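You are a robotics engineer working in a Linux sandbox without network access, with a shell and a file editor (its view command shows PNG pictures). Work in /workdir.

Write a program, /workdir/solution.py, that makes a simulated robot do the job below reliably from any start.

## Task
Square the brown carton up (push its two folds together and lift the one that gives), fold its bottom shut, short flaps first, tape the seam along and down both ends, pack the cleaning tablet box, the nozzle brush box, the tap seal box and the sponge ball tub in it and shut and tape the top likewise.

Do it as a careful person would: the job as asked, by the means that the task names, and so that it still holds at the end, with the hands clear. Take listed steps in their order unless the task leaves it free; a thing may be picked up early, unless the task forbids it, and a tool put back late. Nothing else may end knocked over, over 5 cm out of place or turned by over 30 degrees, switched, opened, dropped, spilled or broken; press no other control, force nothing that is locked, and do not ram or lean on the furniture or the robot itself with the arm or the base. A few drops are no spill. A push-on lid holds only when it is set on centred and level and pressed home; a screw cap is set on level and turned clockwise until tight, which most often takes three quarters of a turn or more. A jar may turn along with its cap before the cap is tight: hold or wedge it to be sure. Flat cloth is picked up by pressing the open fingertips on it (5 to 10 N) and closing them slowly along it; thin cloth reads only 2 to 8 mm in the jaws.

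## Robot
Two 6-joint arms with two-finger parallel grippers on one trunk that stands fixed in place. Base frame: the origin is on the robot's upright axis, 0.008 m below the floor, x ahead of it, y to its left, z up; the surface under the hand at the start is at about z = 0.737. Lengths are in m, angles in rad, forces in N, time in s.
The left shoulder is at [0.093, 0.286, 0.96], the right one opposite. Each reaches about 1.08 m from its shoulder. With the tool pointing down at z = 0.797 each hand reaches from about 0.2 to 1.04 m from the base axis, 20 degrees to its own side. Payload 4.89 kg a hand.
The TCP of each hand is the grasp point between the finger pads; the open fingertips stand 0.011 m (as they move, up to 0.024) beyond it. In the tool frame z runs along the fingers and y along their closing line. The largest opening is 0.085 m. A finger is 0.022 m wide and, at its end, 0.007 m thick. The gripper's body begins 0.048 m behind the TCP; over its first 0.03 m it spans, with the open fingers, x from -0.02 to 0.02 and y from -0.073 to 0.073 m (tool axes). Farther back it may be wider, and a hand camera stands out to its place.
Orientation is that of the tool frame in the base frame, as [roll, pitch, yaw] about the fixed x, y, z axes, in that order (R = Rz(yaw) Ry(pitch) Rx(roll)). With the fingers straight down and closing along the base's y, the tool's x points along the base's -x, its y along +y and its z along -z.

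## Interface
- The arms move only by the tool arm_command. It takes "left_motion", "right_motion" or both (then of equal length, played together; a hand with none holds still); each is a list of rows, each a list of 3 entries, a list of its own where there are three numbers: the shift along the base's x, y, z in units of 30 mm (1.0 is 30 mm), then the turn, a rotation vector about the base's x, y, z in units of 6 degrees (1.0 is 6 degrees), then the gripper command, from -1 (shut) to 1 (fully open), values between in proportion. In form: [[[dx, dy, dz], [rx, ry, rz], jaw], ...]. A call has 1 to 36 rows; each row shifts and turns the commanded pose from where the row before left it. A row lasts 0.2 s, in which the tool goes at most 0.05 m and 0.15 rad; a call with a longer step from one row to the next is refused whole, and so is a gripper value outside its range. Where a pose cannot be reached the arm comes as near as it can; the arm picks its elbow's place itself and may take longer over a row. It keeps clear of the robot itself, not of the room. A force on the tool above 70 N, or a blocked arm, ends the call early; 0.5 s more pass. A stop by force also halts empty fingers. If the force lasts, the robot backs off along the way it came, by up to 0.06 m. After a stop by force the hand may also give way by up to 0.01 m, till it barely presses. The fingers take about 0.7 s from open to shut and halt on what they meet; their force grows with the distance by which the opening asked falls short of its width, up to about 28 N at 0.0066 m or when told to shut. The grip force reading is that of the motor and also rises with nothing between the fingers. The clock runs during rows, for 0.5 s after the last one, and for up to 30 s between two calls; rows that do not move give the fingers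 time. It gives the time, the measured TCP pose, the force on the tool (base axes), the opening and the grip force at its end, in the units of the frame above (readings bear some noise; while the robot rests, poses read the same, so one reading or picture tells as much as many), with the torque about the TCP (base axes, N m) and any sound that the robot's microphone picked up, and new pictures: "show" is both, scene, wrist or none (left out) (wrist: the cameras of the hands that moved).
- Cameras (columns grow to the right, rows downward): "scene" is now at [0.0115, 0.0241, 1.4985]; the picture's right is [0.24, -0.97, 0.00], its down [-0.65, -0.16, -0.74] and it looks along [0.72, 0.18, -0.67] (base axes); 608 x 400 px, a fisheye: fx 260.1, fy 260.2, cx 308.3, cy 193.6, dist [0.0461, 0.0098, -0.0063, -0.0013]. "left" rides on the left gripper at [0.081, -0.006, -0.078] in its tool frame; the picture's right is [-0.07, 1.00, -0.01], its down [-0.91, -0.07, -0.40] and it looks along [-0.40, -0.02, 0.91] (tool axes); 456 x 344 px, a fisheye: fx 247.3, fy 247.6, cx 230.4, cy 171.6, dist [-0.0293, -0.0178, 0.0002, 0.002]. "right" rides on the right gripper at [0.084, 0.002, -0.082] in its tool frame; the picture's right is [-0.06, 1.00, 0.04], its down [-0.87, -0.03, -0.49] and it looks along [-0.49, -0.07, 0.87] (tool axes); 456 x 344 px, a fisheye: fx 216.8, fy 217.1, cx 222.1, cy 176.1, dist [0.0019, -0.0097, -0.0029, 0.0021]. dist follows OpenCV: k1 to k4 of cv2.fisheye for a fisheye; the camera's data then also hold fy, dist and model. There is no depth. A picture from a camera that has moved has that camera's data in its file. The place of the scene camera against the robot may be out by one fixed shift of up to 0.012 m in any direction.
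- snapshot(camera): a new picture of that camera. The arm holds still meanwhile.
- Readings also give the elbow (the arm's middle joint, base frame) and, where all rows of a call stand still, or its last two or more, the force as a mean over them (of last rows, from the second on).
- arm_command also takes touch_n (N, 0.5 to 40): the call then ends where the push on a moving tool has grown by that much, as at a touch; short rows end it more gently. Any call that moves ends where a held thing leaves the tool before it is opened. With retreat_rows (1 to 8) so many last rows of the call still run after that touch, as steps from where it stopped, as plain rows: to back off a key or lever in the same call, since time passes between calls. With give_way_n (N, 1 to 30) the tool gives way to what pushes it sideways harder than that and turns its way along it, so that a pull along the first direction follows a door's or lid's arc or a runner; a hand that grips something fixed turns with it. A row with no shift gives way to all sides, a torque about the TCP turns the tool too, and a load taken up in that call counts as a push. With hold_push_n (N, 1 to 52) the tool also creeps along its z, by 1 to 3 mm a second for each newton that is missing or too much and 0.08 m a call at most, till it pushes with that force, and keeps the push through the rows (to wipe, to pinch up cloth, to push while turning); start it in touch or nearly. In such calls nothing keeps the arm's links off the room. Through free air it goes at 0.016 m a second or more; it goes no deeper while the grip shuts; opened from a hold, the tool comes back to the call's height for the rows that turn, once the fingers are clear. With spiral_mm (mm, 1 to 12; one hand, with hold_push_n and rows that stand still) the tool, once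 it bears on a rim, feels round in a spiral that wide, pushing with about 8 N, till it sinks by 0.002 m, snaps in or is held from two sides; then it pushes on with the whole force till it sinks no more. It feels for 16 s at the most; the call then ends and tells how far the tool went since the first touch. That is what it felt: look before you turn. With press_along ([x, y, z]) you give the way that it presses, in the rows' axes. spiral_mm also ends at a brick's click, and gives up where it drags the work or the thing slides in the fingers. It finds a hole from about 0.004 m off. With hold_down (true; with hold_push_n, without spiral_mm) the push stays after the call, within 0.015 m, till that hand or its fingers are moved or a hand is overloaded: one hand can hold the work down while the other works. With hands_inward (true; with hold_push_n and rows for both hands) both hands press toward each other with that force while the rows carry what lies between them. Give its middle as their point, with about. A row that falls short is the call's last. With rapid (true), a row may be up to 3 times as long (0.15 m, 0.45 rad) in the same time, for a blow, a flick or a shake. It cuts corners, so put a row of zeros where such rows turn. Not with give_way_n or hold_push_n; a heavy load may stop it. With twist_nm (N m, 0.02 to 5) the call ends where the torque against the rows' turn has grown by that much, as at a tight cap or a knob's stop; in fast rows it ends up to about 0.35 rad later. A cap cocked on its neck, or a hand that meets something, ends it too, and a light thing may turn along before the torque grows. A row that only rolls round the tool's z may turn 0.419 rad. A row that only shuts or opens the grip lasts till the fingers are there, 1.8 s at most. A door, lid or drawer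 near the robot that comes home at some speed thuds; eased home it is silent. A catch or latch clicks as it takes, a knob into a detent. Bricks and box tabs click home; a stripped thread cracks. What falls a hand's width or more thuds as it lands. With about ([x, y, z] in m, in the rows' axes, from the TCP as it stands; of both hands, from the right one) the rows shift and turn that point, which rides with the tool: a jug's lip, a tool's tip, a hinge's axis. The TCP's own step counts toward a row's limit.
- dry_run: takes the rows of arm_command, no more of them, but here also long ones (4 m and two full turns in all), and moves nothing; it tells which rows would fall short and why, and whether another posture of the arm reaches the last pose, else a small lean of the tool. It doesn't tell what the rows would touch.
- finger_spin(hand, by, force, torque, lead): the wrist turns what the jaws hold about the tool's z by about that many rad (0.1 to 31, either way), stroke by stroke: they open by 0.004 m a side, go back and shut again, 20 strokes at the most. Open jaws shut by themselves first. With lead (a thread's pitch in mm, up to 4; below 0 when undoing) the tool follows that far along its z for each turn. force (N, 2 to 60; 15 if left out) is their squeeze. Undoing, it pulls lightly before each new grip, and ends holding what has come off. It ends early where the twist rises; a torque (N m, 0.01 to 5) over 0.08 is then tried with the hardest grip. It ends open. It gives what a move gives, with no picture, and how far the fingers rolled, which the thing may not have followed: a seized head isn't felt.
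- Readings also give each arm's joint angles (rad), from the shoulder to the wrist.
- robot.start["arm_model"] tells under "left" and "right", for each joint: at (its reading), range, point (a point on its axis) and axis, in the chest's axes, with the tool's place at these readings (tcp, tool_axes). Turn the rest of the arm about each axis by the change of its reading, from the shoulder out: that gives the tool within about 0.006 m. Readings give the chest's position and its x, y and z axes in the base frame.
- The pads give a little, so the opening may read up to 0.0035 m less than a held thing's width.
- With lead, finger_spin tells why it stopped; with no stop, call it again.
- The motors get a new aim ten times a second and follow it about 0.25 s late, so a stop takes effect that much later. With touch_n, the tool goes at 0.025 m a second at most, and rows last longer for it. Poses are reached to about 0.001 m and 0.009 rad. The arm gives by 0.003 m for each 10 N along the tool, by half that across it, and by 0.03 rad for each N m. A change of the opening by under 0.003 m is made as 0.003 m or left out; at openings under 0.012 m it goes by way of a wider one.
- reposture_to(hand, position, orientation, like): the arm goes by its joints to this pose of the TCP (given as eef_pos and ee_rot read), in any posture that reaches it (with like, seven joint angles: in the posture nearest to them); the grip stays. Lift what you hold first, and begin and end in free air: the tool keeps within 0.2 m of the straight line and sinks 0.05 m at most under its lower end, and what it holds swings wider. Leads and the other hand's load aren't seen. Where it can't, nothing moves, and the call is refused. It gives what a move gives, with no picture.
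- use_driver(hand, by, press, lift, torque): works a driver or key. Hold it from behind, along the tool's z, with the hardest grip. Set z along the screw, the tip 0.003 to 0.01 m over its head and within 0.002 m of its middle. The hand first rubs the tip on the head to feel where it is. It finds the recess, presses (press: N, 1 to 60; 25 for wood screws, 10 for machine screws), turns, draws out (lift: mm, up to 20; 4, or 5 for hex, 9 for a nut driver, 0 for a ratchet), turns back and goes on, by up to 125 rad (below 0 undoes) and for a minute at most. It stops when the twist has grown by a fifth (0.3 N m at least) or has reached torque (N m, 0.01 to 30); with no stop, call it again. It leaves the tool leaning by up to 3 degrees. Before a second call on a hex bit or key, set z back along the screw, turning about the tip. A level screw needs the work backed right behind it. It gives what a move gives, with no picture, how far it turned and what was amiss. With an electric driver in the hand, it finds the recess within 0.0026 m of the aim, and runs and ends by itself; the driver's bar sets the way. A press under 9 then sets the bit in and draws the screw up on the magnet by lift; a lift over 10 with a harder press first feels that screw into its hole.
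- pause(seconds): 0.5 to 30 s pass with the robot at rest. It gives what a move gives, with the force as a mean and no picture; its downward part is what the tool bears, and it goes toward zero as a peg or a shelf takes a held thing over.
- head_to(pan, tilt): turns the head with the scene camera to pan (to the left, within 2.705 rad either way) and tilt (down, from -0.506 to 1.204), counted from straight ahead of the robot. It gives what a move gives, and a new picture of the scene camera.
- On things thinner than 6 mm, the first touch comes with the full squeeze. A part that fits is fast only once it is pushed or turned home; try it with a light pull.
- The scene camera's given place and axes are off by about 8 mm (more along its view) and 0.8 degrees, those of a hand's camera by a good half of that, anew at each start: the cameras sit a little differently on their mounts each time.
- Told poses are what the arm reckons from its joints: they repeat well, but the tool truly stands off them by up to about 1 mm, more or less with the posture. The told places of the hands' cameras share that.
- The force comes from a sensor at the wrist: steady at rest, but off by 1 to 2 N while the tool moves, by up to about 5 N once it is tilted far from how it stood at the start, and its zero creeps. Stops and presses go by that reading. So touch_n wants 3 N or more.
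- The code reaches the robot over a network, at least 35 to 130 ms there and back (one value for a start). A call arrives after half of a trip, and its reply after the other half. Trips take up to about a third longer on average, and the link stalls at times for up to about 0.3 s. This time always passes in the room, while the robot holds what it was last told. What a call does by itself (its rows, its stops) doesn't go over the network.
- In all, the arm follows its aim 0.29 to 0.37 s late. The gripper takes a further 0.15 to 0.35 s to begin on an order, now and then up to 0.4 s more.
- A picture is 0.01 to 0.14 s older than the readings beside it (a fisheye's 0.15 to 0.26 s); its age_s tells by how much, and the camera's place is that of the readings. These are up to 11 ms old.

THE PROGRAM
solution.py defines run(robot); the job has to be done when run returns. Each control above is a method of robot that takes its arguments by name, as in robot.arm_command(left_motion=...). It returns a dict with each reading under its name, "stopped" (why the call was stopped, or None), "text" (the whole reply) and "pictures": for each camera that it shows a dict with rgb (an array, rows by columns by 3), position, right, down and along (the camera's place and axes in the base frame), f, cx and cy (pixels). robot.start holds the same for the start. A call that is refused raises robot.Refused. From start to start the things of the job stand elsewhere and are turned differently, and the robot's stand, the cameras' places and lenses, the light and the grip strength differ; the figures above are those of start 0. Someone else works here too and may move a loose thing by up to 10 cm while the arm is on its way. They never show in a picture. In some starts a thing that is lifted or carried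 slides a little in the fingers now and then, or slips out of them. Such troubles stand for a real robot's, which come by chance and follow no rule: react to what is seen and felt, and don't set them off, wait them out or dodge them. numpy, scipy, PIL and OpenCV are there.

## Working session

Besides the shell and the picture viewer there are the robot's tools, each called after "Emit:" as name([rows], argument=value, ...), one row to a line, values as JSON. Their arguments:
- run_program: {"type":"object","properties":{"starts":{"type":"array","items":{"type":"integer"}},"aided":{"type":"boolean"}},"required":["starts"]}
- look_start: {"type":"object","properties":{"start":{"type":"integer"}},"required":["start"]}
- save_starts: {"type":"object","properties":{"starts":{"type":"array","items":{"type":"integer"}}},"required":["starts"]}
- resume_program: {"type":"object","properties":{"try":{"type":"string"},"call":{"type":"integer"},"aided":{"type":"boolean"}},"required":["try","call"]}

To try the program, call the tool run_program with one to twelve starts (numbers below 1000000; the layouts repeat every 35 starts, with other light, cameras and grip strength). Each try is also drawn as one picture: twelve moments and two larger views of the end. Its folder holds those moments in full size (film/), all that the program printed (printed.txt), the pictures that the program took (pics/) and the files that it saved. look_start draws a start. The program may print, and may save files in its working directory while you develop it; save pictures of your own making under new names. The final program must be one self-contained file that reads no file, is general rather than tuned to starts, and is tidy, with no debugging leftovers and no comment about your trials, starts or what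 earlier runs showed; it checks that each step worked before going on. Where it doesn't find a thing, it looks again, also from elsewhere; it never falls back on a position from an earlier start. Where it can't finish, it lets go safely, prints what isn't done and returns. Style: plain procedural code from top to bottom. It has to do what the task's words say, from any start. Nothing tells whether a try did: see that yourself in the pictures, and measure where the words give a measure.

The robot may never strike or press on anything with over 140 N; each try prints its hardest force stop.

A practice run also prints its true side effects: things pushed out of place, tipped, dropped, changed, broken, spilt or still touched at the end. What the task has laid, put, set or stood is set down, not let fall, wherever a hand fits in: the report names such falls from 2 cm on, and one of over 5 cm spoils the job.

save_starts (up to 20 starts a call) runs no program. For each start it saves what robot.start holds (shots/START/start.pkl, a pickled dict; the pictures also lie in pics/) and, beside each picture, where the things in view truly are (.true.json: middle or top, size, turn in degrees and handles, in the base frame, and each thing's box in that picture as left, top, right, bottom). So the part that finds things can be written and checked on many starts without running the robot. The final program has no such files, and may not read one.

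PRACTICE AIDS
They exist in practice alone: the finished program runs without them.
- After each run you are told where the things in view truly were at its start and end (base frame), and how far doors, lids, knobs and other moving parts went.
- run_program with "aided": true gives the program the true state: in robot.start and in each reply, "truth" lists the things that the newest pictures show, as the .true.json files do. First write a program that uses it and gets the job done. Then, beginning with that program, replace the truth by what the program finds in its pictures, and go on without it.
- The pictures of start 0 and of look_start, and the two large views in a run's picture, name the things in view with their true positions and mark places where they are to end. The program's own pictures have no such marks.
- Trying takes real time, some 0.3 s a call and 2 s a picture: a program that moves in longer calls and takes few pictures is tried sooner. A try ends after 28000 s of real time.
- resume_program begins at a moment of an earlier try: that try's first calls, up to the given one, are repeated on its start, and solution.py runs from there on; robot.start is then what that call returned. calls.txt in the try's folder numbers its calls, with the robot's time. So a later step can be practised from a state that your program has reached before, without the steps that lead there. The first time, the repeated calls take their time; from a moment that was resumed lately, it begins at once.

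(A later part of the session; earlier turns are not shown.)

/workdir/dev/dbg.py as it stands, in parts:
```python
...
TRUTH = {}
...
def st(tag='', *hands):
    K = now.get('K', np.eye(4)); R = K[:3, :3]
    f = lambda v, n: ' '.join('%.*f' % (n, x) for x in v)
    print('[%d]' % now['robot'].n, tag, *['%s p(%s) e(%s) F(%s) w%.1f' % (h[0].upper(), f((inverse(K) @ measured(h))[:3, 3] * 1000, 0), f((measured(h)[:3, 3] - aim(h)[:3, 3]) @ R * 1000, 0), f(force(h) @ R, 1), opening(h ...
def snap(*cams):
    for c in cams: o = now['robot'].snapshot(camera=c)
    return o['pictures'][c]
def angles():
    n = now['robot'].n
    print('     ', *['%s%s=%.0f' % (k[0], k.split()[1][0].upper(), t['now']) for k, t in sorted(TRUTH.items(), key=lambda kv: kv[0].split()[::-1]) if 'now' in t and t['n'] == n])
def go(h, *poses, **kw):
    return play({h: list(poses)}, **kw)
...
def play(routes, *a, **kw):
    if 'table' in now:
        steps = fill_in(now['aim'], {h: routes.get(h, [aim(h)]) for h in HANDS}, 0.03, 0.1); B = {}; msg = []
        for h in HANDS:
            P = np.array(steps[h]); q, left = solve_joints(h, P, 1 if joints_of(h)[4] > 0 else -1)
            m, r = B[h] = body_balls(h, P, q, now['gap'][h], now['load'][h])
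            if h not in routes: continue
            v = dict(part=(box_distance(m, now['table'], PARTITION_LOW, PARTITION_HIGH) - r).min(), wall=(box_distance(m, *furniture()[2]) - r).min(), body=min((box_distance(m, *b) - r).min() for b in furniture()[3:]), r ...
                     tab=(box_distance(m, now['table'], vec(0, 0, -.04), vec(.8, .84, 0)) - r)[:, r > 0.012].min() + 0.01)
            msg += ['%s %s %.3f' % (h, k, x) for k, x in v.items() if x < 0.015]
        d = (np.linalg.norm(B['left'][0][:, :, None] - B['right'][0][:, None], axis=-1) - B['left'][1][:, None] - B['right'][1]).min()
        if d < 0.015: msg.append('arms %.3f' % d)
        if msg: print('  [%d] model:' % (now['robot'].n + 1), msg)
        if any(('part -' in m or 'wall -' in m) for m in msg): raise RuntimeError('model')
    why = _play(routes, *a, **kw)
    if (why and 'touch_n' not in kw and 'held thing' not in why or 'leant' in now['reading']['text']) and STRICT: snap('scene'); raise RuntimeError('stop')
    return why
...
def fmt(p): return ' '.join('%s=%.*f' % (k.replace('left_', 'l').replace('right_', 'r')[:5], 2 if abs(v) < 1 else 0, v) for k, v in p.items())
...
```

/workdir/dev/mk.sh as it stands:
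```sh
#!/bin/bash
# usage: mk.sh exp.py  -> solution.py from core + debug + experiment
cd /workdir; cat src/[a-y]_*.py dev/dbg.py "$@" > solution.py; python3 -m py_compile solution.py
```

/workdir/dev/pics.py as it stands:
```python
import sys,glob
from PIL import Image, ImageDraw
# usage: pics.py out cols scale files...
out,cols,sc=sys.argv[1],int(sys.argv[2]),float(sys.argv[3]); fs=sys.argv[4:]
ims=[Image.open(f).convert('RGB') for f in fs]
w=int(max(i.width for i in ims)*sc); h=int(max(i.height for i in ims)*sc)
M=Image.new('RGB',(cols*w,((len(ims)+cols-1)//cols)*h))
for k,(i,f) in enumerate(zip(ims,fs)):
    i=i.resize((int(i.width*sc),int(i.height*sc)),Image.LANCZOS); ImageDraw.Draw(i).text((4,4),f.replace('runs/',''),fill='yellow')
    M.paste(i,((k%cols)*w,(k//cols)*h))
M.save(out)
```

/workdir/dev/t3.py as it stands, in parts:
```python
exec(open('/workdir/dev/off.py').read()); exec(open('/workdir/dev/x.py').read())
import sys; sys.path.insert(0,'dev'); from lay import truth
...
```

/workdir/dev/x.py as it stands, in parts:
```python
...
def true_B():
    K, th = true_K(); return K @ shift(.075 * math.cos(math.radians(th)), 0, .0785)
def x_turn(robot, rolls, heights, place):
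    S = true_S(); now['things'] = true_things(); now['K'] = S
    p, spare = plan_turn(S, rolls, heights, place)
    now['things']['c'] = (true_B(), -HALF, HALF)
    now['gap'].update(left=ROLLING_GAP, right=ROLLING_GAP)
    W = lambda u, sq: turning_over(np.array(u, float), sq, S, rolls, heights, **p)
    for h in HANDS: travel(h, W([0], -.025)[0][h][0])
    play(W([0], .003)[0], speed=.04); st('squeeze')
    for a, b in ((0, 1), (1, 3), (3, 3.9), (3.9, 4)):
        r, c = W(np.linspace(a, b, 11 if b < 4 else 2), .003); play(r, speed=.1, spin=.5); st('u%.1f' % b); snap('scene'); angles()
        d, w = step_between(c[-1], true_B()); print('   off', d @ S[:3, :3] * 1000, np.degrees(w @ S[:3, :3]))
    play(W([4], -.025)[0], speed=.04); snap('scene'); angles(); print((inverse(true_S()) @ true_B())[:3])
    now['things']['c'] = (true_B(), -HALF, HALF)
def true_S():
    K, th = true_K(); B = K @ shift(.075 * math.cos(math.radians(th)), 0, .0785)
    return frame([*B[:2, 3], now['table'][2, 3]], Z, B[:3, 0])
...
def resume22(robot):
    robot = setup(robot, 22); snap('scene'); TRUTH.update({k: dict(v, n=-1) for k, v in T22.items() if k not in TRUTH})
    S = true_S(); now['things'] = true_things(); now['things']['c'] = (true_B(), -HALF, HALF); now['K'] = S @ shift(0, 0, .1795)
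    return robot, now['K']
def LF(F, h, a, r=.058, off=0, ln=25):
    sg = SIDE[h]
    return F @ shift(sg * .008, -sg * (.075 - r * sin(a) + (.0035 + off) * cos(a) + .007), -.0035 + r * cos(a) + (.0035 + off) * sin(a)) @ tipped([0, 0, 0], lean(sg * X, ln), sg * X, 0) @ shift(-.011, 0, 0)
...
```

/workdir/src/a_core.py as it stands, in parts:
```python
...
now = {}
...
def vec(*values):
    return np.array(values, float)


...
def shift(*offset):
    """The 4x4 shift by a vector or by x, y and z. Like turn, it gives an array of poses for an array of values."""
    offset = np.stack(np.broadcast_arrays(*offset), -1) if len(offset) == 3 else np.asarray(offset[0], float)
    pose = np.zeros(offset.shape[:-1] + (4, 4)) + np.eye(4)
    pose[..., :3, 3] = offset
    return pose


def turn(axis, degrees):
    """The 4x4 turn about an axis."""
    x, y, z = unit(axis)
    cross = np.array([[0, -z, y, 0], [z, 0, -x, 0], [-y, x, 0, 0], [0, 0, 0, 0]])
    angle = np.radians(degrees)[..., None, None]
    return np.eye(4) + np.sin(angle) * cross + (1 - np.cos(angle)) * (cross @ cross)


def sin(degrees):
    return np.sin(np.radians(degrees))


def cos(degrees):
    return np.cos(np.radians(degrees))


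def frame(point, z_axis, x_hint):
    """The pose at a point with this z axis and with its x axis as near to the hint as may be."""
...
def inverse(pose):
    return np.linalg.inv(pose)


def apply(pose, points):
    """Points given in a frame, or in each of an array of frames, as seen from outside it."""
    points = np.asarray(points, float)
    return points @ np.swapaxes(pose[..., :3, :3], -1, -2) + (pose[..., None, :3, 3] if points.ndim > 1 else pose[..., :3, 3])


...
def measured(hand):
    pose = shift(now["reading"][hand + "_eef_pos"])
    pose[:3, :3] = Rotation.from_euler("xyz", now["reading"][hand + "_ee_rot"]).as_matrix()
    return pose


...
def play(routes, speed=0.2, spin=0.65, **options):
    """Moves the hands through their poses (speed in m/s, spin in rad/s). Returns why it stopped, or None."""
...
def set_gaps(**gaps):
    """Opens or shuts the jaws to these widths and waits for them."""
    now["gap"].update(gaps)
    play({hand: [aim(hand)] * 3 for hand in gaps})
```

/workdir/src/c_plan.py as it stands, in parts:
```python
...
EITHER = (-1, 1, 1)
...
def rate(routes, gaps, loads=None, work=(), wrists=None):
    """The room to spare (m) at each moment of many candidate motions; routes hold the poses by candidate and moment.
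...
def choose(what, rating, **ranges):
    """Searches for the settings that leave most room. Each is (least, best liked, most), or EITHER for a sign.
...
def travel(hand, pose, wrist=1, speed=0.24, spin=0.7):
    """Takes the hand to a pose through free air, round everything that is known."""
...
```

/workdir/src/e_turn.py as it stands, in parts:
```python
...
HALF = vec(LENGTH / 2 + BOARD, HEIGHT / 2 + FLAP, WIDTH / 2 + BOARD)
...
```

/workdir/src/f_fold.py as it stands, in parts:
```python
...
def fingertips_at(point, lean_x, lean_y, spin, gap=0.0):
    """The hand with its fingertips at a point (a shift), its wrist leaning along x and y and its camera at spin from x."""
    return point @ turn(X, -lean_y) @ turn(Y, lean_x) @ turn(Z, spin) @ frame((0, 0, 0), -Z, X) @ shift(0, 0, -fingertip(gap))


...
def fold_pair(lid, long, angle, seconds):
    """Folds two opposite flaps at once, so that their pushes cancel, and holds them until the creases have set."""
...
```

```bash
cd /workdir
cat > src/g_tape.py <<'E'


# ---------------------------------------------------------------- taping
# Gun frame: the origin is its middle, x runs to the nose and z along the roll's axle.

ROLLER, ROLLER_RADIUS = vec(0.1415, -0.0505, 0), 0.012
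GUN_BALLS = np.array([(0.036, 0.009, 0, 0.056), (0.125, -0.04, 0, 0.026), (0.09, -0.03, 0, 0.028)]
                     + [(x, -0.017, 0, 0.018) for x in (-0.14, -0.11, -0.03)])
TAIL = 0.05


def gun_grip(tilt):
    return shift(-0.042 - 0.02 * sin(tilt), -0.017, 0.002) @ turn(Y, -tilt) @ frame((0, 0, 0), -Z, X)


def roller_at(lid, x, z, pitch):
    """The gun upright over the seam, its roller's axle at x and z, its handle raised by pitch from the drawing direction."""
    return lid @ shift(x, 0, z) @ turn(Y, pitch) @ turn(X, 90) @ shift(-ROLLER)


def shut_box(lid):
    return lid, vec(-HALF[0], -HALF[2], -0.2), vec(HALF[0], HALF[2], 0)
E
python3 - <<'E'
p='/workdir/dev/x.py'; s=open(p).read()
a=s.index("def x_turn"); b=s.index("def true_S"); s=s[:a]+s[b:]
s=s[:s.index("def LF")].replace("now['things']['c'] = (true_B()","now['things']['carton'] = (true_B()")
s+='''
def plan_gun(F, G):
    path = roller_at(F, vec(.16, .12, .12, .06, -.03, -.12, -.125, -.125, -.17), vec(-.05, -.05, .01, .01, .01, .01, -.05, -.05, -.03), vec(90, 90, 90, 90, 70, 48, 48, 68, 68))
    def r(tilt, first, last):
        g = gun_grip(tilt); load = None
        return np.hstack([rate(dict(right=G @ shift(0, 0, vec(.07, 0)) @ g), dict(right=.05), wrists=dict(right=first)), rate(dict(right=path @ g), dict(right=.022), work=[shut_box(F)], wrists=dict(right=last))])
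    keep = now['things']; now['things'] = {k: v for k, v in keep.items() if k not in ('gun', 'handle', 'carton')}
    p = choose('gun', r, tilt=(0, 35, 62), first=EITHER, last=EITHER); g = gun_grip(p['tilt']); load = np.c_[apply(inverse(g), GUN_BALLS[:, :3]), GUN_BALLS[:, 3]]
    h1 = lambda x, lx, about: fingertips_at(F @ shift(x, 0, .011 * np.abs(sin(lx))), lx, 0, 90 - 90 * about, .07)
    h2 = lambda x, lx, ly, spin: fingertips_at(F @ shift(x, .056, .004), lx, ly, spin)
    p1 = choose('h1', lambda **k: rate(dict(left=h1(**k), right=path[None, :4] @ g), dict(left=.07, right=.022), dict(right=load), [shut_box(F)], dict(right=p['last'])), x=(-.09, -.05, 0), lx=(-55, -15, 0), about=EITHER)
    p2 = choose('h2', lambda **k: rate(dict(left=h2(**k), right=path[None, 3:] @ g), dict(left=0, right=.022), dict(right=load), [shut_box(F)], dict(right=p['last'])), x=(-.09, 0, .09), lx=(-45, 0, 45), ly=(0, 30, 60), spin=(-200, 90, 200))
    now['things'] = keep; print(fmt(p), '|', fmt(p1), '|', fmt(p2))
    return p, g, load, h1(**p1), h2(**p2)
def gunstate():
    t = TRUTH['red tape gun']; return t['n'] == now['robot'].n and (np.round(apply(inverse(measured('right') @ inverse(now['g'])), t['centre']) * 1000), t['tilt'])
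'''
open(p,'w').write(s)
E
cat > dev/e6.py <<'E'
def run(robot):
    robot, F = resume22(robot)
    fold_pair(F, False, 153, 12); snap('scene'); angles()
    S = true_S(); F = now['K'] = S @ shift(0, 0, .1795)
    print(fold_pair(F, True, 92, 12)); snap('scene'); angles()
    S = true_S(); F = now['K'] = S @ shift(0, 0, .1795); G = now['things']['gun'][0]
    p, g, load, H1, H2 = plan_gun(F, G); now['g'] = g
    now['gap'].update(left=.07, right=.05)
    travel('right', G @ shift(0, 0, .07) @ g, p['first']); go('right', G @ g, speed=.08); set_gaps(right=0); st('grip', 'right'); snap('right'); go('right', G @ shift(0, 0, .07) @ g, speed=.08); snap('right'); print(gunstate())
    del now['things']['gun'], now['things']['handle']; now['load']['right'] = load
    travel('left', shift(0, 0, .09) @ H1); go('left', shift(0, 0, -.003) @ H1, speed=.06); st('hold', 'left')
    travel('right', roller_at(F, .16, -.05, 90) @ g, p['last']); snap('scene', 'left', 'right'); print(gunstate()); st('at')
    print('PLAN =', dict(tilt=round(p['tilt'], 2), H1=np.round(inverse(F) @ H1, 5).tolist(), H2=np.round(inverse(F) @ H2, 5).tolist()))
E
dev/mk.sh dev/x.py dev/e6.py
```

```text
(no output)
```

Emit:
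resume_program(try="040_start22", call=38, aided=true)

```text
start 22: the program crashed; ended at 210 s after 16 calls; force stops 0; side effects: none; picture: runs/042_start22/film.png
truly, at the start (base frame, m): brown carton middle [0.558, -0.098, 0.73], turned -117.0 degrees; cleaning tablet box middle [0.842, 0.036, 0.745], turned 64.0 degrees; brown carton inside top [0.518, -0.078, 0.807], turned -117.0 degrees; nozzle brush box middle [0.618, 0.096, 0.742], turned 154.0 degrees; tap seal box middle [0.765, 0.122, 0.742], turned 70.0 degrees; sponge ball tub middle [0.654, 0.258, 0.745], turned -111.0 degrees; brown carton back top flap middle [0.569, -0.272, 0.739], turned to 0.0 degrees (shut 90.0, open 0.0); brown carton front top flap middle [0.637, -0.138, 0.73], turned to 0.0 degrees (shut 90.0, open 0.0); brown carton left top flap middle [0.65, -0.105, 0.737], turned to 0.0 degrees (shut 90.0, open 0.0); brown carton back wall middle [0.49, -0.232, 0.739], turned to 178.0 degrees (shut 90.0, open 0.0); brown carton left wall middle [0.574, -0.067, 0.737], turned to 2.0 degrees (shut 90.0, open 0.0); brown carton back bottom flap middle [0.411, -0.192, 0.739], turned to 0.0 degrees (shut 90.0, open 0.0); brown carton front bottom flap middle [0.479, -0.058, 0.73], turned to 0.0 degrees (shut 90.0, open 0.0); brown carton left bottom flap middle [0.498, -0.028, 0.737], turned to 0.0 degrees (shut 90.0, open 0.0); carton leaflet middle [0.908, -0.309, 0.861], turned -123.0 degrees; red tape gun middle [0.48, -0.425, 0.757], turned -30.0 degrees
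truly, at the end (base frame, m): brown carton middle [0.489, -0.082, 0.855], turned -73.0 degrees; cleaning tablet box middle [0.842, 0.036, 0.745], turned 64.0 degrees; brown carton inside top [0.562, -0.06, 0.899], turned -73.0 degrees; nozzle brush box middle [0.618, 0.096, 0.742], turned 154.0 degrees; tap seal box middle [0.765, 0.122, 0.742], turned 70.0 degrees; sponge ball tub middle [0.654, 0.258, 0.745], turned -111.0 degrees; brown carton back bottom flap middle [0.608, -0.046, 0.93], turned to 50.8 degrees (shut 90.0, open 0.0); brown carton front bottom flap middle [0.517, -0.074, 0.93], turned to 50.7 degrees (shut 90.0, open 0.0); brown carton right bottom flap middle [0.584, -0.13, 0.902], turned to 89.5 degrees (shut 90.0, open 0.0); brown carton left bottom flap middle [0.541, 0.01, 0.901], turned to 90.5 degrees (shut 90.0, open 0.0); brown carton back wall middle [0.636, -0.038, 0.855], turned to 90.3 degrees (shut 90.0, open 0.0); brown carton right wall middle [0.595, -0.167, 0.855], turned to 89.7 degrees (shut 90.0, open 0.0); brown carton left wall middle [0.53, 0.047, 0.855], turned to 89.7 degrees (shut 90.0, open 0.0); brown carton front top flap middle [0.489, -0.082, 0.766], turned to 0.1 degrees (shut 90.0, open 0.0); brown carton back top flap middle [0.635, -0.038, 0.766], turned to 2.1 degrees (shut 90.0, open 0.0); brown carton right top flap middle [0.595, -0.167, 0.77], turned to 0.0 degrees (shut 90.0, open 0.0)
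truly, parts that move: brown carton back top flap turns from 90 (shut) to 0 (open) degrees: 0 at the start, 0 to 2.9 on the way, 2.1 at the end; brown carton front top flap turns from 90 (shut) to 0 (open) degrees: 0 at the start, 0 to 0.8 on the way, 0.1 at the end; brown carton left top flap turns from 90 (shut) to 0 (open) degrees: 0 at the start, 0 to 0 on the way, -0 at the end; brown carton back wall turns from 90 (shut) to 0 (open) degrees: 178 at the start, 90.2 to 178 on the way, 90.3 at the end; brown carton left wall turns from 90 (shut) to 0 (open) degrees: 2 at the start, 2 to 89.8 on the way, 89.7 at the end; brown carton back bottom flap turns from 90 (shut) to 0 (open) degrees: 0 at the start, 0 to 86.7 on the way, 50.8 at the end; brown carton front bottom flap turns from 90 (shut) to 0 (open) degrees: 0 at the start, 0 to 86.5 on the way, 50.7 at the end; brown carton left bottom flap turns from 90 (shut) to 0 (open) degrees: 0 at the start, 0 to 149.3 on the way, 90.5 at the end
[5] paused L p(-76 -0 -29) e(1 -0 0) F(1.3 0.1 1.6) w0.0 R p(76 -0 -28) e(-1 -0 1) F(-2.0 -1.0 2.3) w0.0
      bB=0 fB=0 lB=149 rB=148 fT=1 lT=-0 rT=0 bW=91 lW=89 rW=89
      bB=0 fB=0 lB=91 rB=90 fT=1 lT=-0 rT=0 bW=91 lW=89 rW=89
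  plan fold the flaps 0.028 (3s) swap=1 lx0=14 lx1=16 ly0=-2 ly1=-25 lspin=89 rx0=14 rx1=24 ry0=-2 ry1=25 rspin=100 | 0b.arms=0.028@8
  [10] model: ['right lim 0.013']
  [12] model: ['right lim 0.013']
[13] paused L p(-6 -28 29) e(1 -2 3) F(-0.9 -3.8 6.2) w0.0 R p(9 26 28) e(-1 -0 3) F(0.4 2.8 4.4) w0.0
      bB=87 fB=86 lB=90 rB=90 bT=3 fT=0 rT=0 bW=90 lW=90 rW=90
True
      bB=51 fB=51 lB=90 rB=90 bT=2 fT=0 rT=0 bW=90 lW=90 rW=90
  plan h2 0.009 (1s) x=-0.06 lx=-9 ly=15 spin=79 | 0b.arms=0.009@2
Traceback (most recent call last):
  File "solution.py", line 876, in run
    p, g, load, H1, H2 = plan_gun(F, G); now['g'] = g
                         ~~~~~~~~^^^^^^
  File "solution.py", line 865, in plan_gun
    p2 = choose('h2', lambda **k: rate(dict(left=h2(**k), right=path[None, 3:] @ g), dict(left=0, right=.022), dict(right=load), [shut_box(F)], dict(right=p['last'])), x=(-.09, 0, .09), lx=(-45, 0, 45), ly=(0, 30, 60), spin=(-200, 90, 200))
  File "solution.py", line 801, in choose
    if m < NEED: raise RuntimeError('no room to ' + what)
                 ^^^^^^^^^^^^^^^^^^^^^^^^^^^^^^^^^^^^^^^^
RuntimeError: no room to h2
```

```bash
cd /workdir && python3 - <<'E'
p='src/g_tape.py'; s=open(p).read()
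a=s.index("GUN_BALLS"); b=s.index("TAIL")
s=s[:a]+'''GUN_BALLS = np.array([(0.036 + 0.028 * cos(a), 0.009 + 0.028 * sin(a), 0, 0.033) for a in range(0, 360, 60)]
                     + [(0.135, -0.045, 0, 0.028), (0.1, -0.03, 0, 0.028)] + [(x, -0.017, 0, 0.018) for x in (-0.14, -0.11, -0.08)])
'''+s[b:]
open(p,'w').write(s)
p='dev/e6.py'; s=open(p).read()
a=s.index("    fold_pair(F, False"); b=s.index("    S = true_S(); F = now['K'] = S @ shift(0, 0, .1795); G")
s=s[:a]+s[b:]
open(p,'w').write(s)
E
tail -1 runs/042_start22/calls.txt; dev/mk.sh dev/x.py dev/e6.py
```

```text
54 210.2 s snapshot
```

Emit:
resume_program(try="042_start22", call=54, aided=true)

```text
start 22: the program ran to its end; ended at 261 s after 19 calls; force stops 0; side effects: parcel back bottom is still touched; parcel front bottom is still touched; parcel gun is still touched; picture: runs/043_start22/film.png
truly, at the start (base frame, m): brown carton middle [0.558, -0.098, 0.73], turned -117.0 degrees; cleaning tablet box middle [0.842, 0.036, 0.745], turned 64.0 degrees; brown carton inside top [0.518, -0.078, 0.807], turned -117.0 degrees; nozzle brush box middle [0.618, 0.096, 0.742], turned 154.0 degrees; tap seal box middle [0.765, 0.122, 0.742], turned 70.0 degrees; sponge ball tub middle [0.654, 0.258, 0.745], turned -111.0 degrees; brown carton back top flap middle [0.569, -0.272, 0.739], turned to 0.0 degrees (shut 90.0, open 0.0); brown carton front top flap middle [0.637, -0.138, 0.73], turned to 0.0 degrees (shut 90.0, open 0.0); brown carton left top flap middle [0.65, -0.105, 0.737], turned to 0.0 degrees (shut 90.0, open 0.0); brown carton back wall middle [0.49, -0.232, 0.739], turned to 178.0 degrees (shut 90.0, open 0.0); brown carton left wall middle [0.574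, -0.067, 0.737], turned to 2.0 degrees (shut 90.0, open 0.0); brown carton back bottom flap middle [0.411, -0.192, 0.739], turned to 0.0 degrees (shut 90.0, open 0.0); brown carton front bottom flap middle [0.479, -0.058, 0.73], turned to 0.0 degrees (shut 90.0, open 0.0); brown carton left bottom flap middle [0.498, -0.028, 0.737], turned to 0.0 degrees (shut 90.0, open 0.0); carton leaflet middle [0.908, -0.309, 0.861], turned -123.0 degrees; red tape gun middle [0.48, -0.425, 0.757], turned -30.0 degrees
truly, at the end (base frame, m): brown carton middle [0.488, -0.082, 0.855], turned -73.0 degrees; cleaning tablet box middle [0.842, 0.036, 0.745], turned 64.0 degrees; brown carton inside top [0.562, -0.06, 0.899], turned -73.0 degrees; nozzle brush box middle [0.618, 0.096, 0.742], turned 154.0 degrees; tap seal box middle [0.765, 0.122, 0.742], turned 70.0 degrees; sponge ball tub middle [0.654, 0.258, 0.745], turned -111.0 degrees; brown carton left bottom flap middle [0.54, 0.01, 0.901], turned to 90.4 degrees (shut 90.0, open 0.0); brown carton back bottom flap middle [0.599, -0.049, 0.908], turned to 86.3 degrees (shut 90.0, open 0.0); brown carton front bottom flap middle [0.525, -0.071, 0.908], turned to 86.4 degrees (shut 90.0, open 0.0); red tape gun middle [0.624, -0.262, 1.0], turned -63.0 degrees; brown carton left wall middle [0.529, 0.047, 0.855], turned to 89.7 degrees (shut 90.0, open 0.0); brown carton back wall middle [0.635, -0.038, 0.855], turned to 90.3 degrees (shut 90.0, open 0.0); brown carton right bottom flap middle [0.584, -0.131, 0.902], turned to 89.5 degrees (shut 90.0, open 0.0); brown carton left top flap middle [0.529, 0.047, 0.77], turned to -0.0 degrees (shut 90.0, open 0.0); brown carton right wall middle [0.595, -0.167, 0.855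], turned to 89.7 degrees (shut 90.0, open 0.0); brown carton front top flap middle [0.489, -0.082, 0.766], turned to 0.5 degrees (shut 90.0, open 0.0)
truly, parts that move: brown carton back top flap turns from 90 (shut) to 0 (open) degrees: 0 at the start, 0 to 2.9 on the way, 1.7 at the end; brown carton front top flap turns from 90 (shut) to 0 (open) degrees: 0 at the start, 0 to 0.8 on the way, 0.5 at the end; brown carton left top flap turns from 90 (shut) to 0 (open) degrees: 0 at the start, 0 to 0 on the way, -0 at the end; brown carton back wall turns from 90 (shut) to 0 (open) degrees: 178 at the start, 90.2 to 178 on the way, 90.3 at the end; brown carton left wall turns from 90 (shut) to 0 (open) degrees: 2 at the start, 2 to 89.8 on the way, 89.7 at the end; brown carton back bottom flap turns from 90 (shut) to 0 (open) degrees: 0 at the start, 0 to 86.7 on the way, 86.3 at the end; brown carton front bottom flap turns from 90 (shut) to 0 (open) degrees: 0 at the start, 0 to 86.5 on the way, 86.4 at the end; brown carton left bottom flap turns from 90 (shut) to 0 (open) degrees: 0 at the start, 0 to 149.3 on the way, 90.4 at the end
  plan h2 0.014 (1s) x=-0.09 lx=-2 ly=14 spin=81 | 0b.arms=0.014@4
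tilt=48 first=-1 last=1 | x=-0.05 lx=-16 about=1 | x=-0.09 lx=-2 ly=14 spin=81
[6] grip R p(295 -237 -148) e(-0 -0 0) F(-0.3 -1.3 2.4) w22.4
(array([0., 0., 0.]), 0)
[11] hold L p(-55 1 20) e(0 1 5) F(-0.5 -0.6 9.2) w71.1
(array([-1.,  1.,  0.]), 90)
[19] at L p(-55 0 20) e(1 0 5) F(-1.1 -0.4 9.7) w71.1 R p(193 -2 149) e(-0 0 0) F(0.0 -0.9 -2.3) w22.4
PLAN = {'tilt': np.float64(47.95), 'H1': [[0.96254, -0.0, 0.27115, -0.05537], [-0.0, -1.0, -0.0, -0.0], [0.27115, 0.0, -0.96254, 0.01856], [0.0, 0.0, 0.0, 1.0]], 'H2': [[0.1532, 0.98749, 0.03738, -0.0909], [0.9617, -0.14028, -0.23547, 0.0617], [-0.22728, 0.07202, -0.97116, 0.0275], [0.0, 0.0, 0.0, 1.0]]}
```

```bash
cd /workdir && python3 dev/pics.py dev/v.png 3 1 $(ls runs/043_start22/pics/*.png | tail -5); tail -1 runs/043_start22/calls.txt
```

```text
73 260.9 s snapshot
```

View /workdir/dev/v.png

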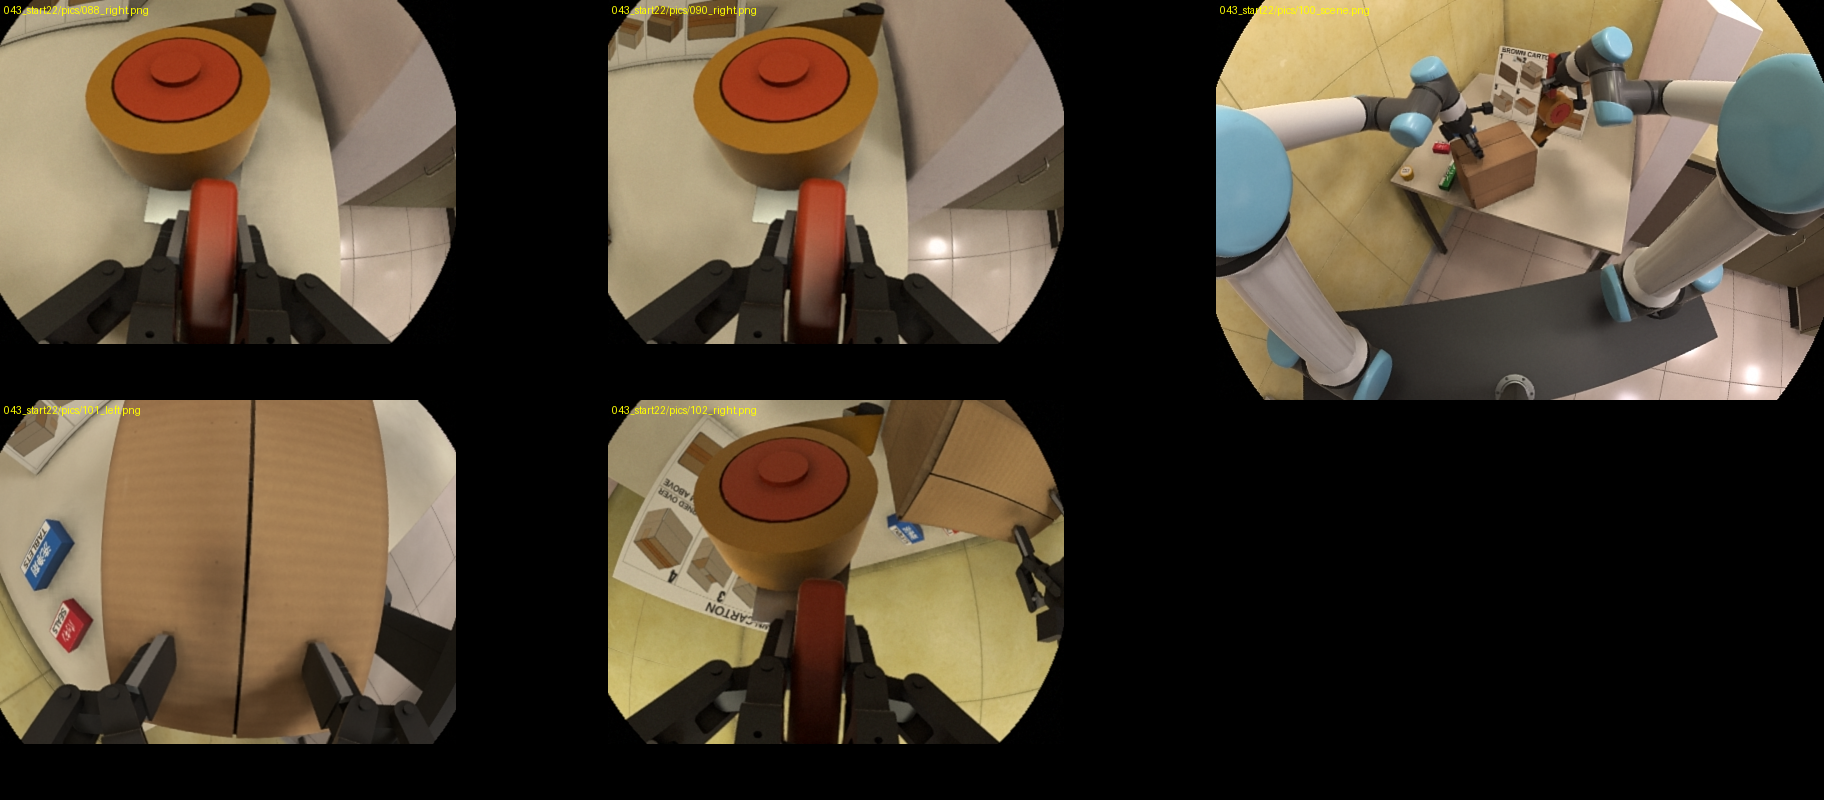

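```bash
cd /workdir && cat > dev/e4.py <<'E'
PLAN = {'tilt': 47.95, 'H1': [[0.96254, -0.0, 0.27115, -0.05537], [-0.0, -1.0, -0.0, -0.0], [0.27115, 0.0, -0.96254, 0.01856], [0.0, 0.0, 0.0, 1.0]], 'H2': [[0.1532, 0.98749, 0.03738, -0.0909], [0.9617, -0.14028, -0.23547, 0.0617], [-0.22728, 0.07202, -0.97116, 0.0275], [0.0, 0.0, 0.0, 1.0]]}
def run(robot):
    robot, F = resume22(robot); grip = now['g'] = gun_grip(PLAN['tilt']); now['gap'].update(right=0, left=.07); now['things'].pop('gun'); now['things'].pop('handle')
    H1, H2 = F @ np.array(PLAN['H1']), F @ shift(.06, 0, 0) @ np.array(PLAN['H2'])
    go('left', shift(0, 0, -.008) @ H1, speed=.03); st('hold', 'left')
    def g(*P, speed=.05, **k):
        play(dict(right=[roller_at(F, *p) @ grip for p in P]), speed=speed, **k); snap('scene'); st(np.array(P[-1]))
        print('      gun', gunstate(), 'box', np.round((inverse(F) @ true_B())[:3, 3] * 1000), [TRUTH[k + ' bottom flap']['now'] for k in ('front', 'back')])
    arc = lambda x, A, r, al: [(x + rr * cos(a), -.002 + rr * sin(a), al) for a, rr in zip(A, np.linspace(*r, len(A)))]
    g((.118, -.05, 90)); g((.118, -.01, 90)); g(*arc(.1115, [0, 30, 60, 90], (.009, .011), 90)); g((.06, .008, 90)); snap('left')
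    go('left', shift(0, 0, .03) @ H1); snap('left'); angles(); now['gap']['left'] = 0
    go('left', shift(0, 0, .03) @ H2); go('left', shift(0, 0, -.008) @ H2, speed=.05); st('side')
    g((0, .008, 80)); snap('right'); g((-.105, .008, 48)); snap('right'); g(*arc(-.1115, [90, 120, 150, 180], (.011, .010), 48)); g((-.1215, -.05, 48)); snap('right')
    for al in (54, 60, 68): g((-.1215, -.05, al))
    g((-.15, -.05, 68)); g((-.17, -.03, 68)); snap('right')
E
dev/mk.sh dev/x.py dev/e4.py
```

```text
(no output)
```

Emit:
resume_program(try="043_start22", call=73, aided=true)

```text
start 22: the program crashed; ended at 274 s after 15 calls; force stops 0; side effects: parcel gun is still touched; picture: runs/044_start22/film.png
truly, at the start (base frame, m): brown carton middle [0.558, -0.098, 0.73], turned -117.0 degrees; cleaning tablet box middle [0.842, 0.036, 0.745], turned 64.0 degrees; brown carton inside top [0.518, -0.078, 0.807], turned -117.0 degrees; nozzle brush box middle [0.618, 0.096, 0.742], turned 154.0 degrees; tap seal box middle [0.765, 0.122, 0.742], turned 70.0 degrees; sponge ball tub middle [0.654, 0.258, 0.745], turned -111.0 degrees; brown carton back top flap middle [0.569, -0.272, 0.739], turned to 0.0 degrees (shut 90.0, open 0.0); brown carton front top flap middle [0.637, -0.138, 0.73], turned to 0.0 degrees (shut 90.0, open 0.0); brown carton left top flap middle [0.65, -0.105, 0.737], turned to 0.0 degrees (shut 90.0, open 0.0); brown carton back wall middle [0.49, -0.232, 0.739], turned to 178.0 degrees (shut 90.0, open 0.0); brown carton left wall middle [0.574, -0.067, 0.737], turned to 2.0 degrees (shut 90.0, open 0.0); brown carton back bottom flap middle [0.411, -0.192, 0.739], turned to 0.0 degrees (shut 90.0, open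 0.0); brown carton front bottom flap middle [0.479, -0.058, 0.73], turned to 0.0 degrees (shut 90.0, open 0.0); brown carton left bottom flap middle [0.498, -0.028, 0.737], turned to 0.0 degrees (shut 90.0, open 0.0); carton leaflet middle [0.908, -0.309, 0.861], turned -123.0 degrees; red tape gun middle [0.48, -0.425, 0.757], turned -30.0 degrees
truly, at the end (base frame, m): brown carton middle [0.488, -0.082, 0.855], turned -73.0 degrees; cleaning tablet box middle [0.842, 0.036, 0.745], turned 64.0 degrees; brown carton inside top [0.562, -0.06, 0.899], turned -73.0 degrees; nozzle brush box middle [0.618, 0.096, 0.742], turned 154.0 degrees; tap seal box middle [0.765, 0.122, 0.742], turned 70.0 degrees; sponge ball tub middle [0.654, 0.258, 0.745], turned -111.0 degrees; brown carton back bottom flap middle [0.599, -0.049, 0.905], turned to 90.4 degrees (shut 90.0, open 0.0); brown carton left bottom flap middle [0.54, 0.01, 0.901], turned to 90.7 degrees (shut 90.0, open 0.0); red tape gun middle [0.594, -0.166, 1.06], turned 114.0 degrees; brown carton front bottom flap middle [0.525, -0.071, 0.905], turned to 90.4 degrees (shut 90.0, open 0.0); brown carton back wall middle [0.635, -0.038, 0.855], turned to 90.3 degrees (shut 90.0, open 0.0); brown carton left wall middle [0.529, 0.047, 0.855], turned to 89.7 degrees (shut 90.0, open 0.0); brown carton right bottom flap middle [0.584, -0.131, 0.901], turned to 90.7 degrees (shut 90.0, open 0.0); brown carton right wall middle [0.595, -0.167, 0.855], turned to 89.7 degrees (shut 90.0, open 0.0); brown carton left top flap middle [0.529, 0.047, 0.77], turned to -0.0 degrees (shut 90.0, open 0.0); brown carton front top flap middle [0.489, -0.082, 0.766], turned to 0.6 degrees (shut 90.0, open 0.0)
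truly, parts that move: brown carton back top flap turns from 90 (shut) to 0 (open) degrees: 0 at the start, 0 to 2.1 on the way, 1.7 at the end; brown carton front top flap turns from 90 (shut) to 0 (open) degrees: 0 at the start, 0 to 0.6 on the way, 0.6 at the end; brown carton left top flap turns from 90 (shut) to 0 (open) degrees: 0 at the start, 0 to 0 on the way, -0 at the end; brown carton back wall turns from 90 (shut) to 0 (open) degrees: 178 at the start, 90.3 to 178 on the way, 90.3 at the end; brown carton left wall turns from 90 (shut) to 0 (open) degrees: 2 at the start, 2 to 89.7 on the way, 89.7 at the end; brown carton back bottom flap turns from 90 (shut) to 0 (open) degrees: 0 at the start, 0 to 90.4 on the way, 90.4 at the end; brown carton front bottom flap turns from 90 (shut) to 0 (open) degrees: 0 at the start, 0 to 90.4 on the way, 90.4 at the end; brown carton left bottom flap turns from 90 (shut) to 0 (open) degrees: 0 at the start, 0 to 90.7 on the way, 90.7 at the end
[2] hold L p(-54 1 16) e(1 1 6) F(3.2 -1.4 21.2) w72.5
  [3] ['heard: rip']
[4] [ 0.118 -0.05  90.   ] L p(-54 1 16) e(1 1 6) F(2.8 -1.0 21.1) w72.8 R p(153 -2 149) e(2 -0 0) F(3.6 -0.5 -1.8) w22.4
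      gun (array([-0., -0.,  0.]), 90) box [  0.  -0. -53.] [90.3, 90.3]
  [5] ['heard: rip']
[6] [ 0.118 -0.01  90.   ] L p(-55 1 16) e(1 1 6) F(2.0 -1.1 21.0) w72.8 R p(153 -2 188) e(1 0 -1) F(3.5 -0.8 -3.2) w22.4
      gun (array([-0.,  0.,  0.]), 90) box [  0.   0. -53.] [90.3, 90.3]
[8] [ 0.1115  0.009  90.    ] L p(-55 1 16) e(1 1 6) F(2.9 -1.0 21.2) w72.5 R p(146 -2 208) e(1 -0 1) F(1.1 -0.8 -0.4) w22.4
      gun (array([-0.,  0.,  0.]), 90) box [  0.  -0. -53.] [90.3, 90.3]
  [9] ['heard: rip']
[10] [ 0.06   0.008 90.   ] L p(-55 1 16) e(1 1 6) F(3.6 -0.9 20.8) w72.5 R p(94 -2 209) e(1 -0 3) F(0.6 -0.7 7.0) w22.4
      gun (array([-0.,  1.,  0.]), 90) box [  0.  -0. -53.] [90.4, 90.4]
  [12] STOP stopped in row 1 (left hand): the held thing left the tool; the commanded pose is now the measured one
      bB=90 fB=90 lB=91 rB=91 fT=1 lT=-0 bW=90 lW=90 rW=90
  [14] model: ['left lim -0.007']
  [14] ['left hand out of reach, approached as far as the arm can: row 7 (row 7: joint 6 at its end (1 is at the shoulder); short by 0.003 m and 0.07 rad)']
Traceback (most recent call last):
  File "solution.py", line 881, in run
    go('left', shift(0, 0, .03) @ H2); go('left', shift(0, 0, -.008) @ H2, speed=.05); st('side')
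    ~~^^^^^^^^^^^^^^^^^^^^^^^^^^^^^^^
  File "solution.py", line 738, in go
    return play({h: list(poses)}, **kw)
  File "solution.py", line 755, in play
    if (why and 'touch_n' not in kw and 'held thing' not in why or 'leant' in now['reading']['text']) and STRICT: snap('scene'); raise RuntimeError('stop')
                                                                                                                                 ^^^^^^^^^^^^^^^^^^^^^^^^^^
RuntimeError: stop
```

```bash
cd /workdir && python3 - <<'E'
p='dev/e4.py'; s=open(p).read()
s=s.replace("    go('left', shift(0, 0, .03) @ H1); snap","    now['gap']['left'] = .08; now['things']['carton'] = shut_box(F); now['load']['right'] = np.c_[apply(inverse(grip), GUN_BALLS[:, :3]), GUN_BALLS[:, 3]]; go('left', shift(0, 0, .03) @ H1); snap")
s=s.replace("go('left', shift(0, 0, .03) @ H2)","travel('left', shift(0, 0, .03) @ H2)")
open(p,'w').write(s)
E
dev/mk.sh dev/x.py dev/e4.py
```

```text
(no output)
```

Emit:
resume_program(try="043_start22", call=73, aided=true)

```text
start 22: the program crashed; ended at 290 s after 21 calls; force stops 0; side effects: parcel back bottom is still touched; parcel gun is still touched; picture: runs/045_start22/film.png
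truly, at the start (base frame, m): brown carton middle [0.558, -0.098, 0.73], turned -117.0 degrees; cleaning tablet box middle [0.842, 0.036, 0.745], turned 64.0 degrees; brown carton inside top [0.518, -0.078, 0.807], turned -117.0 degrees; nozzle brush box middle [0.618, 0.096, 0.742], turned 154.0 degrees; tap seal box middle [0.765, 0.122, 0.742], turned 70.0 degrees; sponge ball tub middle [0.654, 0.258, 0.745], turned -111.0 degrees; brown carton back top flap middle [0.569, -0.272, 0.739], turned to 0.0 degrees (shut 90.0, open 0.0); brown carton front top flap middle [0.637, -0.138, 0.73], turned to 0.0 degrees (shut 90.0, open 0.0); brown carton left top flap middle [0.65, -0.105, 0.737], turned to 0.0 degrees (shut 90.0, open 0.0); brown carton back wall middle [0.49, -0.232, 0.739], turned to 178.0 degrees (shut 90.0, open 0.0); brown carton left wall middle [0.574, -0.067, 0.737], turned to 2.0 degrees (shut 90.0, open 0.0); brown carton back bottom flap middle [0.411, -0.192, 0.739], turned to 0.0 degrees (shut 90.0, open 0.0); brown carton front bottom flap middle [0.479, -0.058, 0.73], turned to 0.0 degrees (shut 90.0, open 0.0); brown carton left bottom flap middle [0.498, -0.028, 0.737], turned to 0.0 degrees (shut 90.0, open 0.0); carton leaflet middle [0.908, -0.309, 0.861], turned -123.0 degrees; red tape gun middle [0.48, -0.425, 0.757], turned -30.0 degrees
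truly, at the end (base frame, m): brown carton middle [0.494, -0.082, 0.855], turned -73.0 degrees; cleaning tablet box middle [0.842, 0.036, 0.745], turned 64.0 degrees; brown carton inside top [0.567, -0.06, 0.899], turned -73.0 degrees; nozzle brush box middle [0.618, 0.096, 0.742], turned 154.0 degrees; tap seal box middle [0.765, 0.122, 0.742], turned 70.0 degrees; sponge ball tub middle [0.654, 0.258, 0.745], turned -111.0 degrees; brown carton back bottom flap middle [0.604, -0.049, 0.905], turned to 90.4 degrees (shut 90.0, open 0.0); brown carton left bottom flap middle [0.546, 0.01, 0.901], turned to 90.8 degrees (shut 90.0, open 0.0); red tape gun middle [0.555, -0.036, 1.07], turned -60.0 degrees; brown carton back wall middle [0.641, -0.038, 0.855], turned to 90.3 degrees (shut 90.0, open 0.0); brown carton front bottom flap middle [0.53, -0.071, 0.905], turned to 90.4 degrees (shut 90.0, open 0.0); brown carton left wall middle [0.534, 0.047, 0.855], turned to 89.7 degrees (shut 90.0, open 0.0); brown carton right bottom flap middle [0.589, -0.13, 0.901], turned to 90.9 degrees (shut 90.0, open 0.0); brown carton right wall middle [0.6, -0.167, 0.855], turned to 89.7 degrees (shut 90.0, open 0.0); brown carton left top flap middle [0.534, 0.047, 0.77], turned to -0.0 degrees (shut 90.0, open 0.0); brown carton front top flap middle [0.493, -0.083, 0.766], turned to -1.1 degrees (shut 90.0, open 0.0)
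truly, parts that move: brown carton back top flap turns from 90 (shut) to 0 (open) degrees: 0 at the start, 0 to 0 on the way, 0 at the end; brown carton front top flap turns from 90 (shut) to 0 (open) degrees: 0 at the start, -1.1 to 0.9 on the way, -1.1 at the end; brown carton left top flap turns from 90 (shut) to 0 (open) degrees: 0 at the start, 0 to 0 on the way, -0 at the end; brown carton back wall turns from 90 (shut) to 0 (open) degrees: 178 at the start, 90.3 to 178 on the way, 90.3 at the end; brown carton left wall turns from 90 (shut) to 0 (open) degrees: 2 at the start, 2 to 89.7 on the way, 89.7 at the end; brown carton back bottom flap turns from 90 (shut) to 0 (open) degrees: 0 at the start, 0 to 90.4 on the way, 90.4 at the end; brown carton front bottom flap turns from 90 (shut) to 0 (open) degrees: 0 at the start, 0 to 90.4 on the way, 90.4 at the end; brown carton left bottom flap turns from 90 (shut) to 0 (open) degrees: 0 at the start, 0 to 90.8 on the way, 90.8 at the end
22.1) w72.5 R p(153 -2 149) e(1 -0 0) F(3.5 -0.8 -1.6) w22.4
      gun (array([-0.,  0.,  1.]), 90) box [ -0.  -0. -53.] [90.3, 90.3]
  [5] ['heard: rip']
[6] [ 0.118 -0.01  90.   ] L p(-55 1 17) e(1 1 6) F(2.3 -1.2 22.1) w72.5 R p(153 -3 188) e(2 -1 -1) F(3.1 -0.7 -3.3) w22.4
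      gun (array([-0., -0.,  0.]), 90) box [ -0.  -0. -53.] [90.3, 90.3]
[8] [ 0.1115  0.009  90.    ] L p(-55 1 17) e(1 1 6) F(2.6 -1.1 22.0) w72.5 R p(145 -2 208) e(0 -0 1) F(1.1 -0.4 -1.1) w22.4
      gun (array([-0.,  1.,  0.]), 90) box [ -0.  -0. -53.] [90.3, 90.3]
  [9] ['heard: rip']
[10] [ 0.06   0.008 90.   ] L p(-55 1 17) e(1 1 6) F(3.4 -1.1 21.9) w72.5 R p(94 -3 209) e(1 -1 3) F(0.8 -0.7 7.2) w22.4
      gun (array([-0., -0.,  1.]), 90) box [ -0.  -0. -53.] [90.4, 90.4]
      bB=90 fB=90 lB=91 rB=91 fT=1 lT=-0 bW=90 lW=90 rW=90
[16] side L p(-31 62 25) e(-0 1 6) F(-3.0 -3.0 23.4) w0.0 R p(93 -3 209) e(-1 -1 3) F(-0.0 0.5 6.6) w22.4
  [17] ['heard: rip, rip']
[18] [ 0.     0.008 80.   ] L p(-31 63 25) e(-0 1 6) F(-2.5 -1.9 23.1) w0.0 R p(-2 -2 212) e(-0 -0 3) F(0.6 -0.5 4.8) w22.4
      gun (array([-1., -0.,  1.]), 90) box [  0.   1. -53.] [90.4, 90.4]
  [20] model: ['right lim 0.013', 'arms -0.032']
  [20] STOP stopped in row 9 (left hand): the arm was blocked; the commanded pose is now the measured one
  [20] ['the left forearm leant on something, up to 80 N', 'heard: rip, rip']
Traceback (most recent call last):
  File "solution.py", line 882, in run
    g((0, .008, 80)); snap('right'); g((-.105, .008, 48)); snap('right'); g(*arc(-.1115, [90, 120, 150, 180], (.011, .010), 48)); g((-.1215, -.05, 48)); snap('right')
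                                     ~^^^^^^^^^^^^^^^^^^^
  File "solution.py", line 876, in g
    play(dict(right=[roller_at(F, *p) @ grip for p in P]), speed=speed, **k); snap('scene'); st(np.array(P[-1]))
    ~~~~^^^^^^^^^^^^^^^^^^^^^^^^^^^^^^^^^^^^^^^^^^^^^^^^^^^^^^^^^^^^^^^^^^^^
  File "solution.py", line 755, in play
    if (why and 'touch_n' not in kw and 'held thing' not in why or 'leant' in now['reading']['text']) and STRICT: snap('scene'); raise RuntimeError('stop')
                                                                                                                                 ^^^^^^^^^^^^^^^^^^^^^^^^^^
RuntimeError: stop
```

```bash
cd /workdir && sed -i "s/F @ shift(.06, 0, 0) @ np.array/F @ np.array/" dev/e4.py && sed -i "s/'part -' in m or 'wall -' in m/'part -' in m or 'wall -' in m or 'arms -' in m/" dev/dbg.py && dev/mk.sh dev/x.py dev/e4.py
```

```text
(no output)
```

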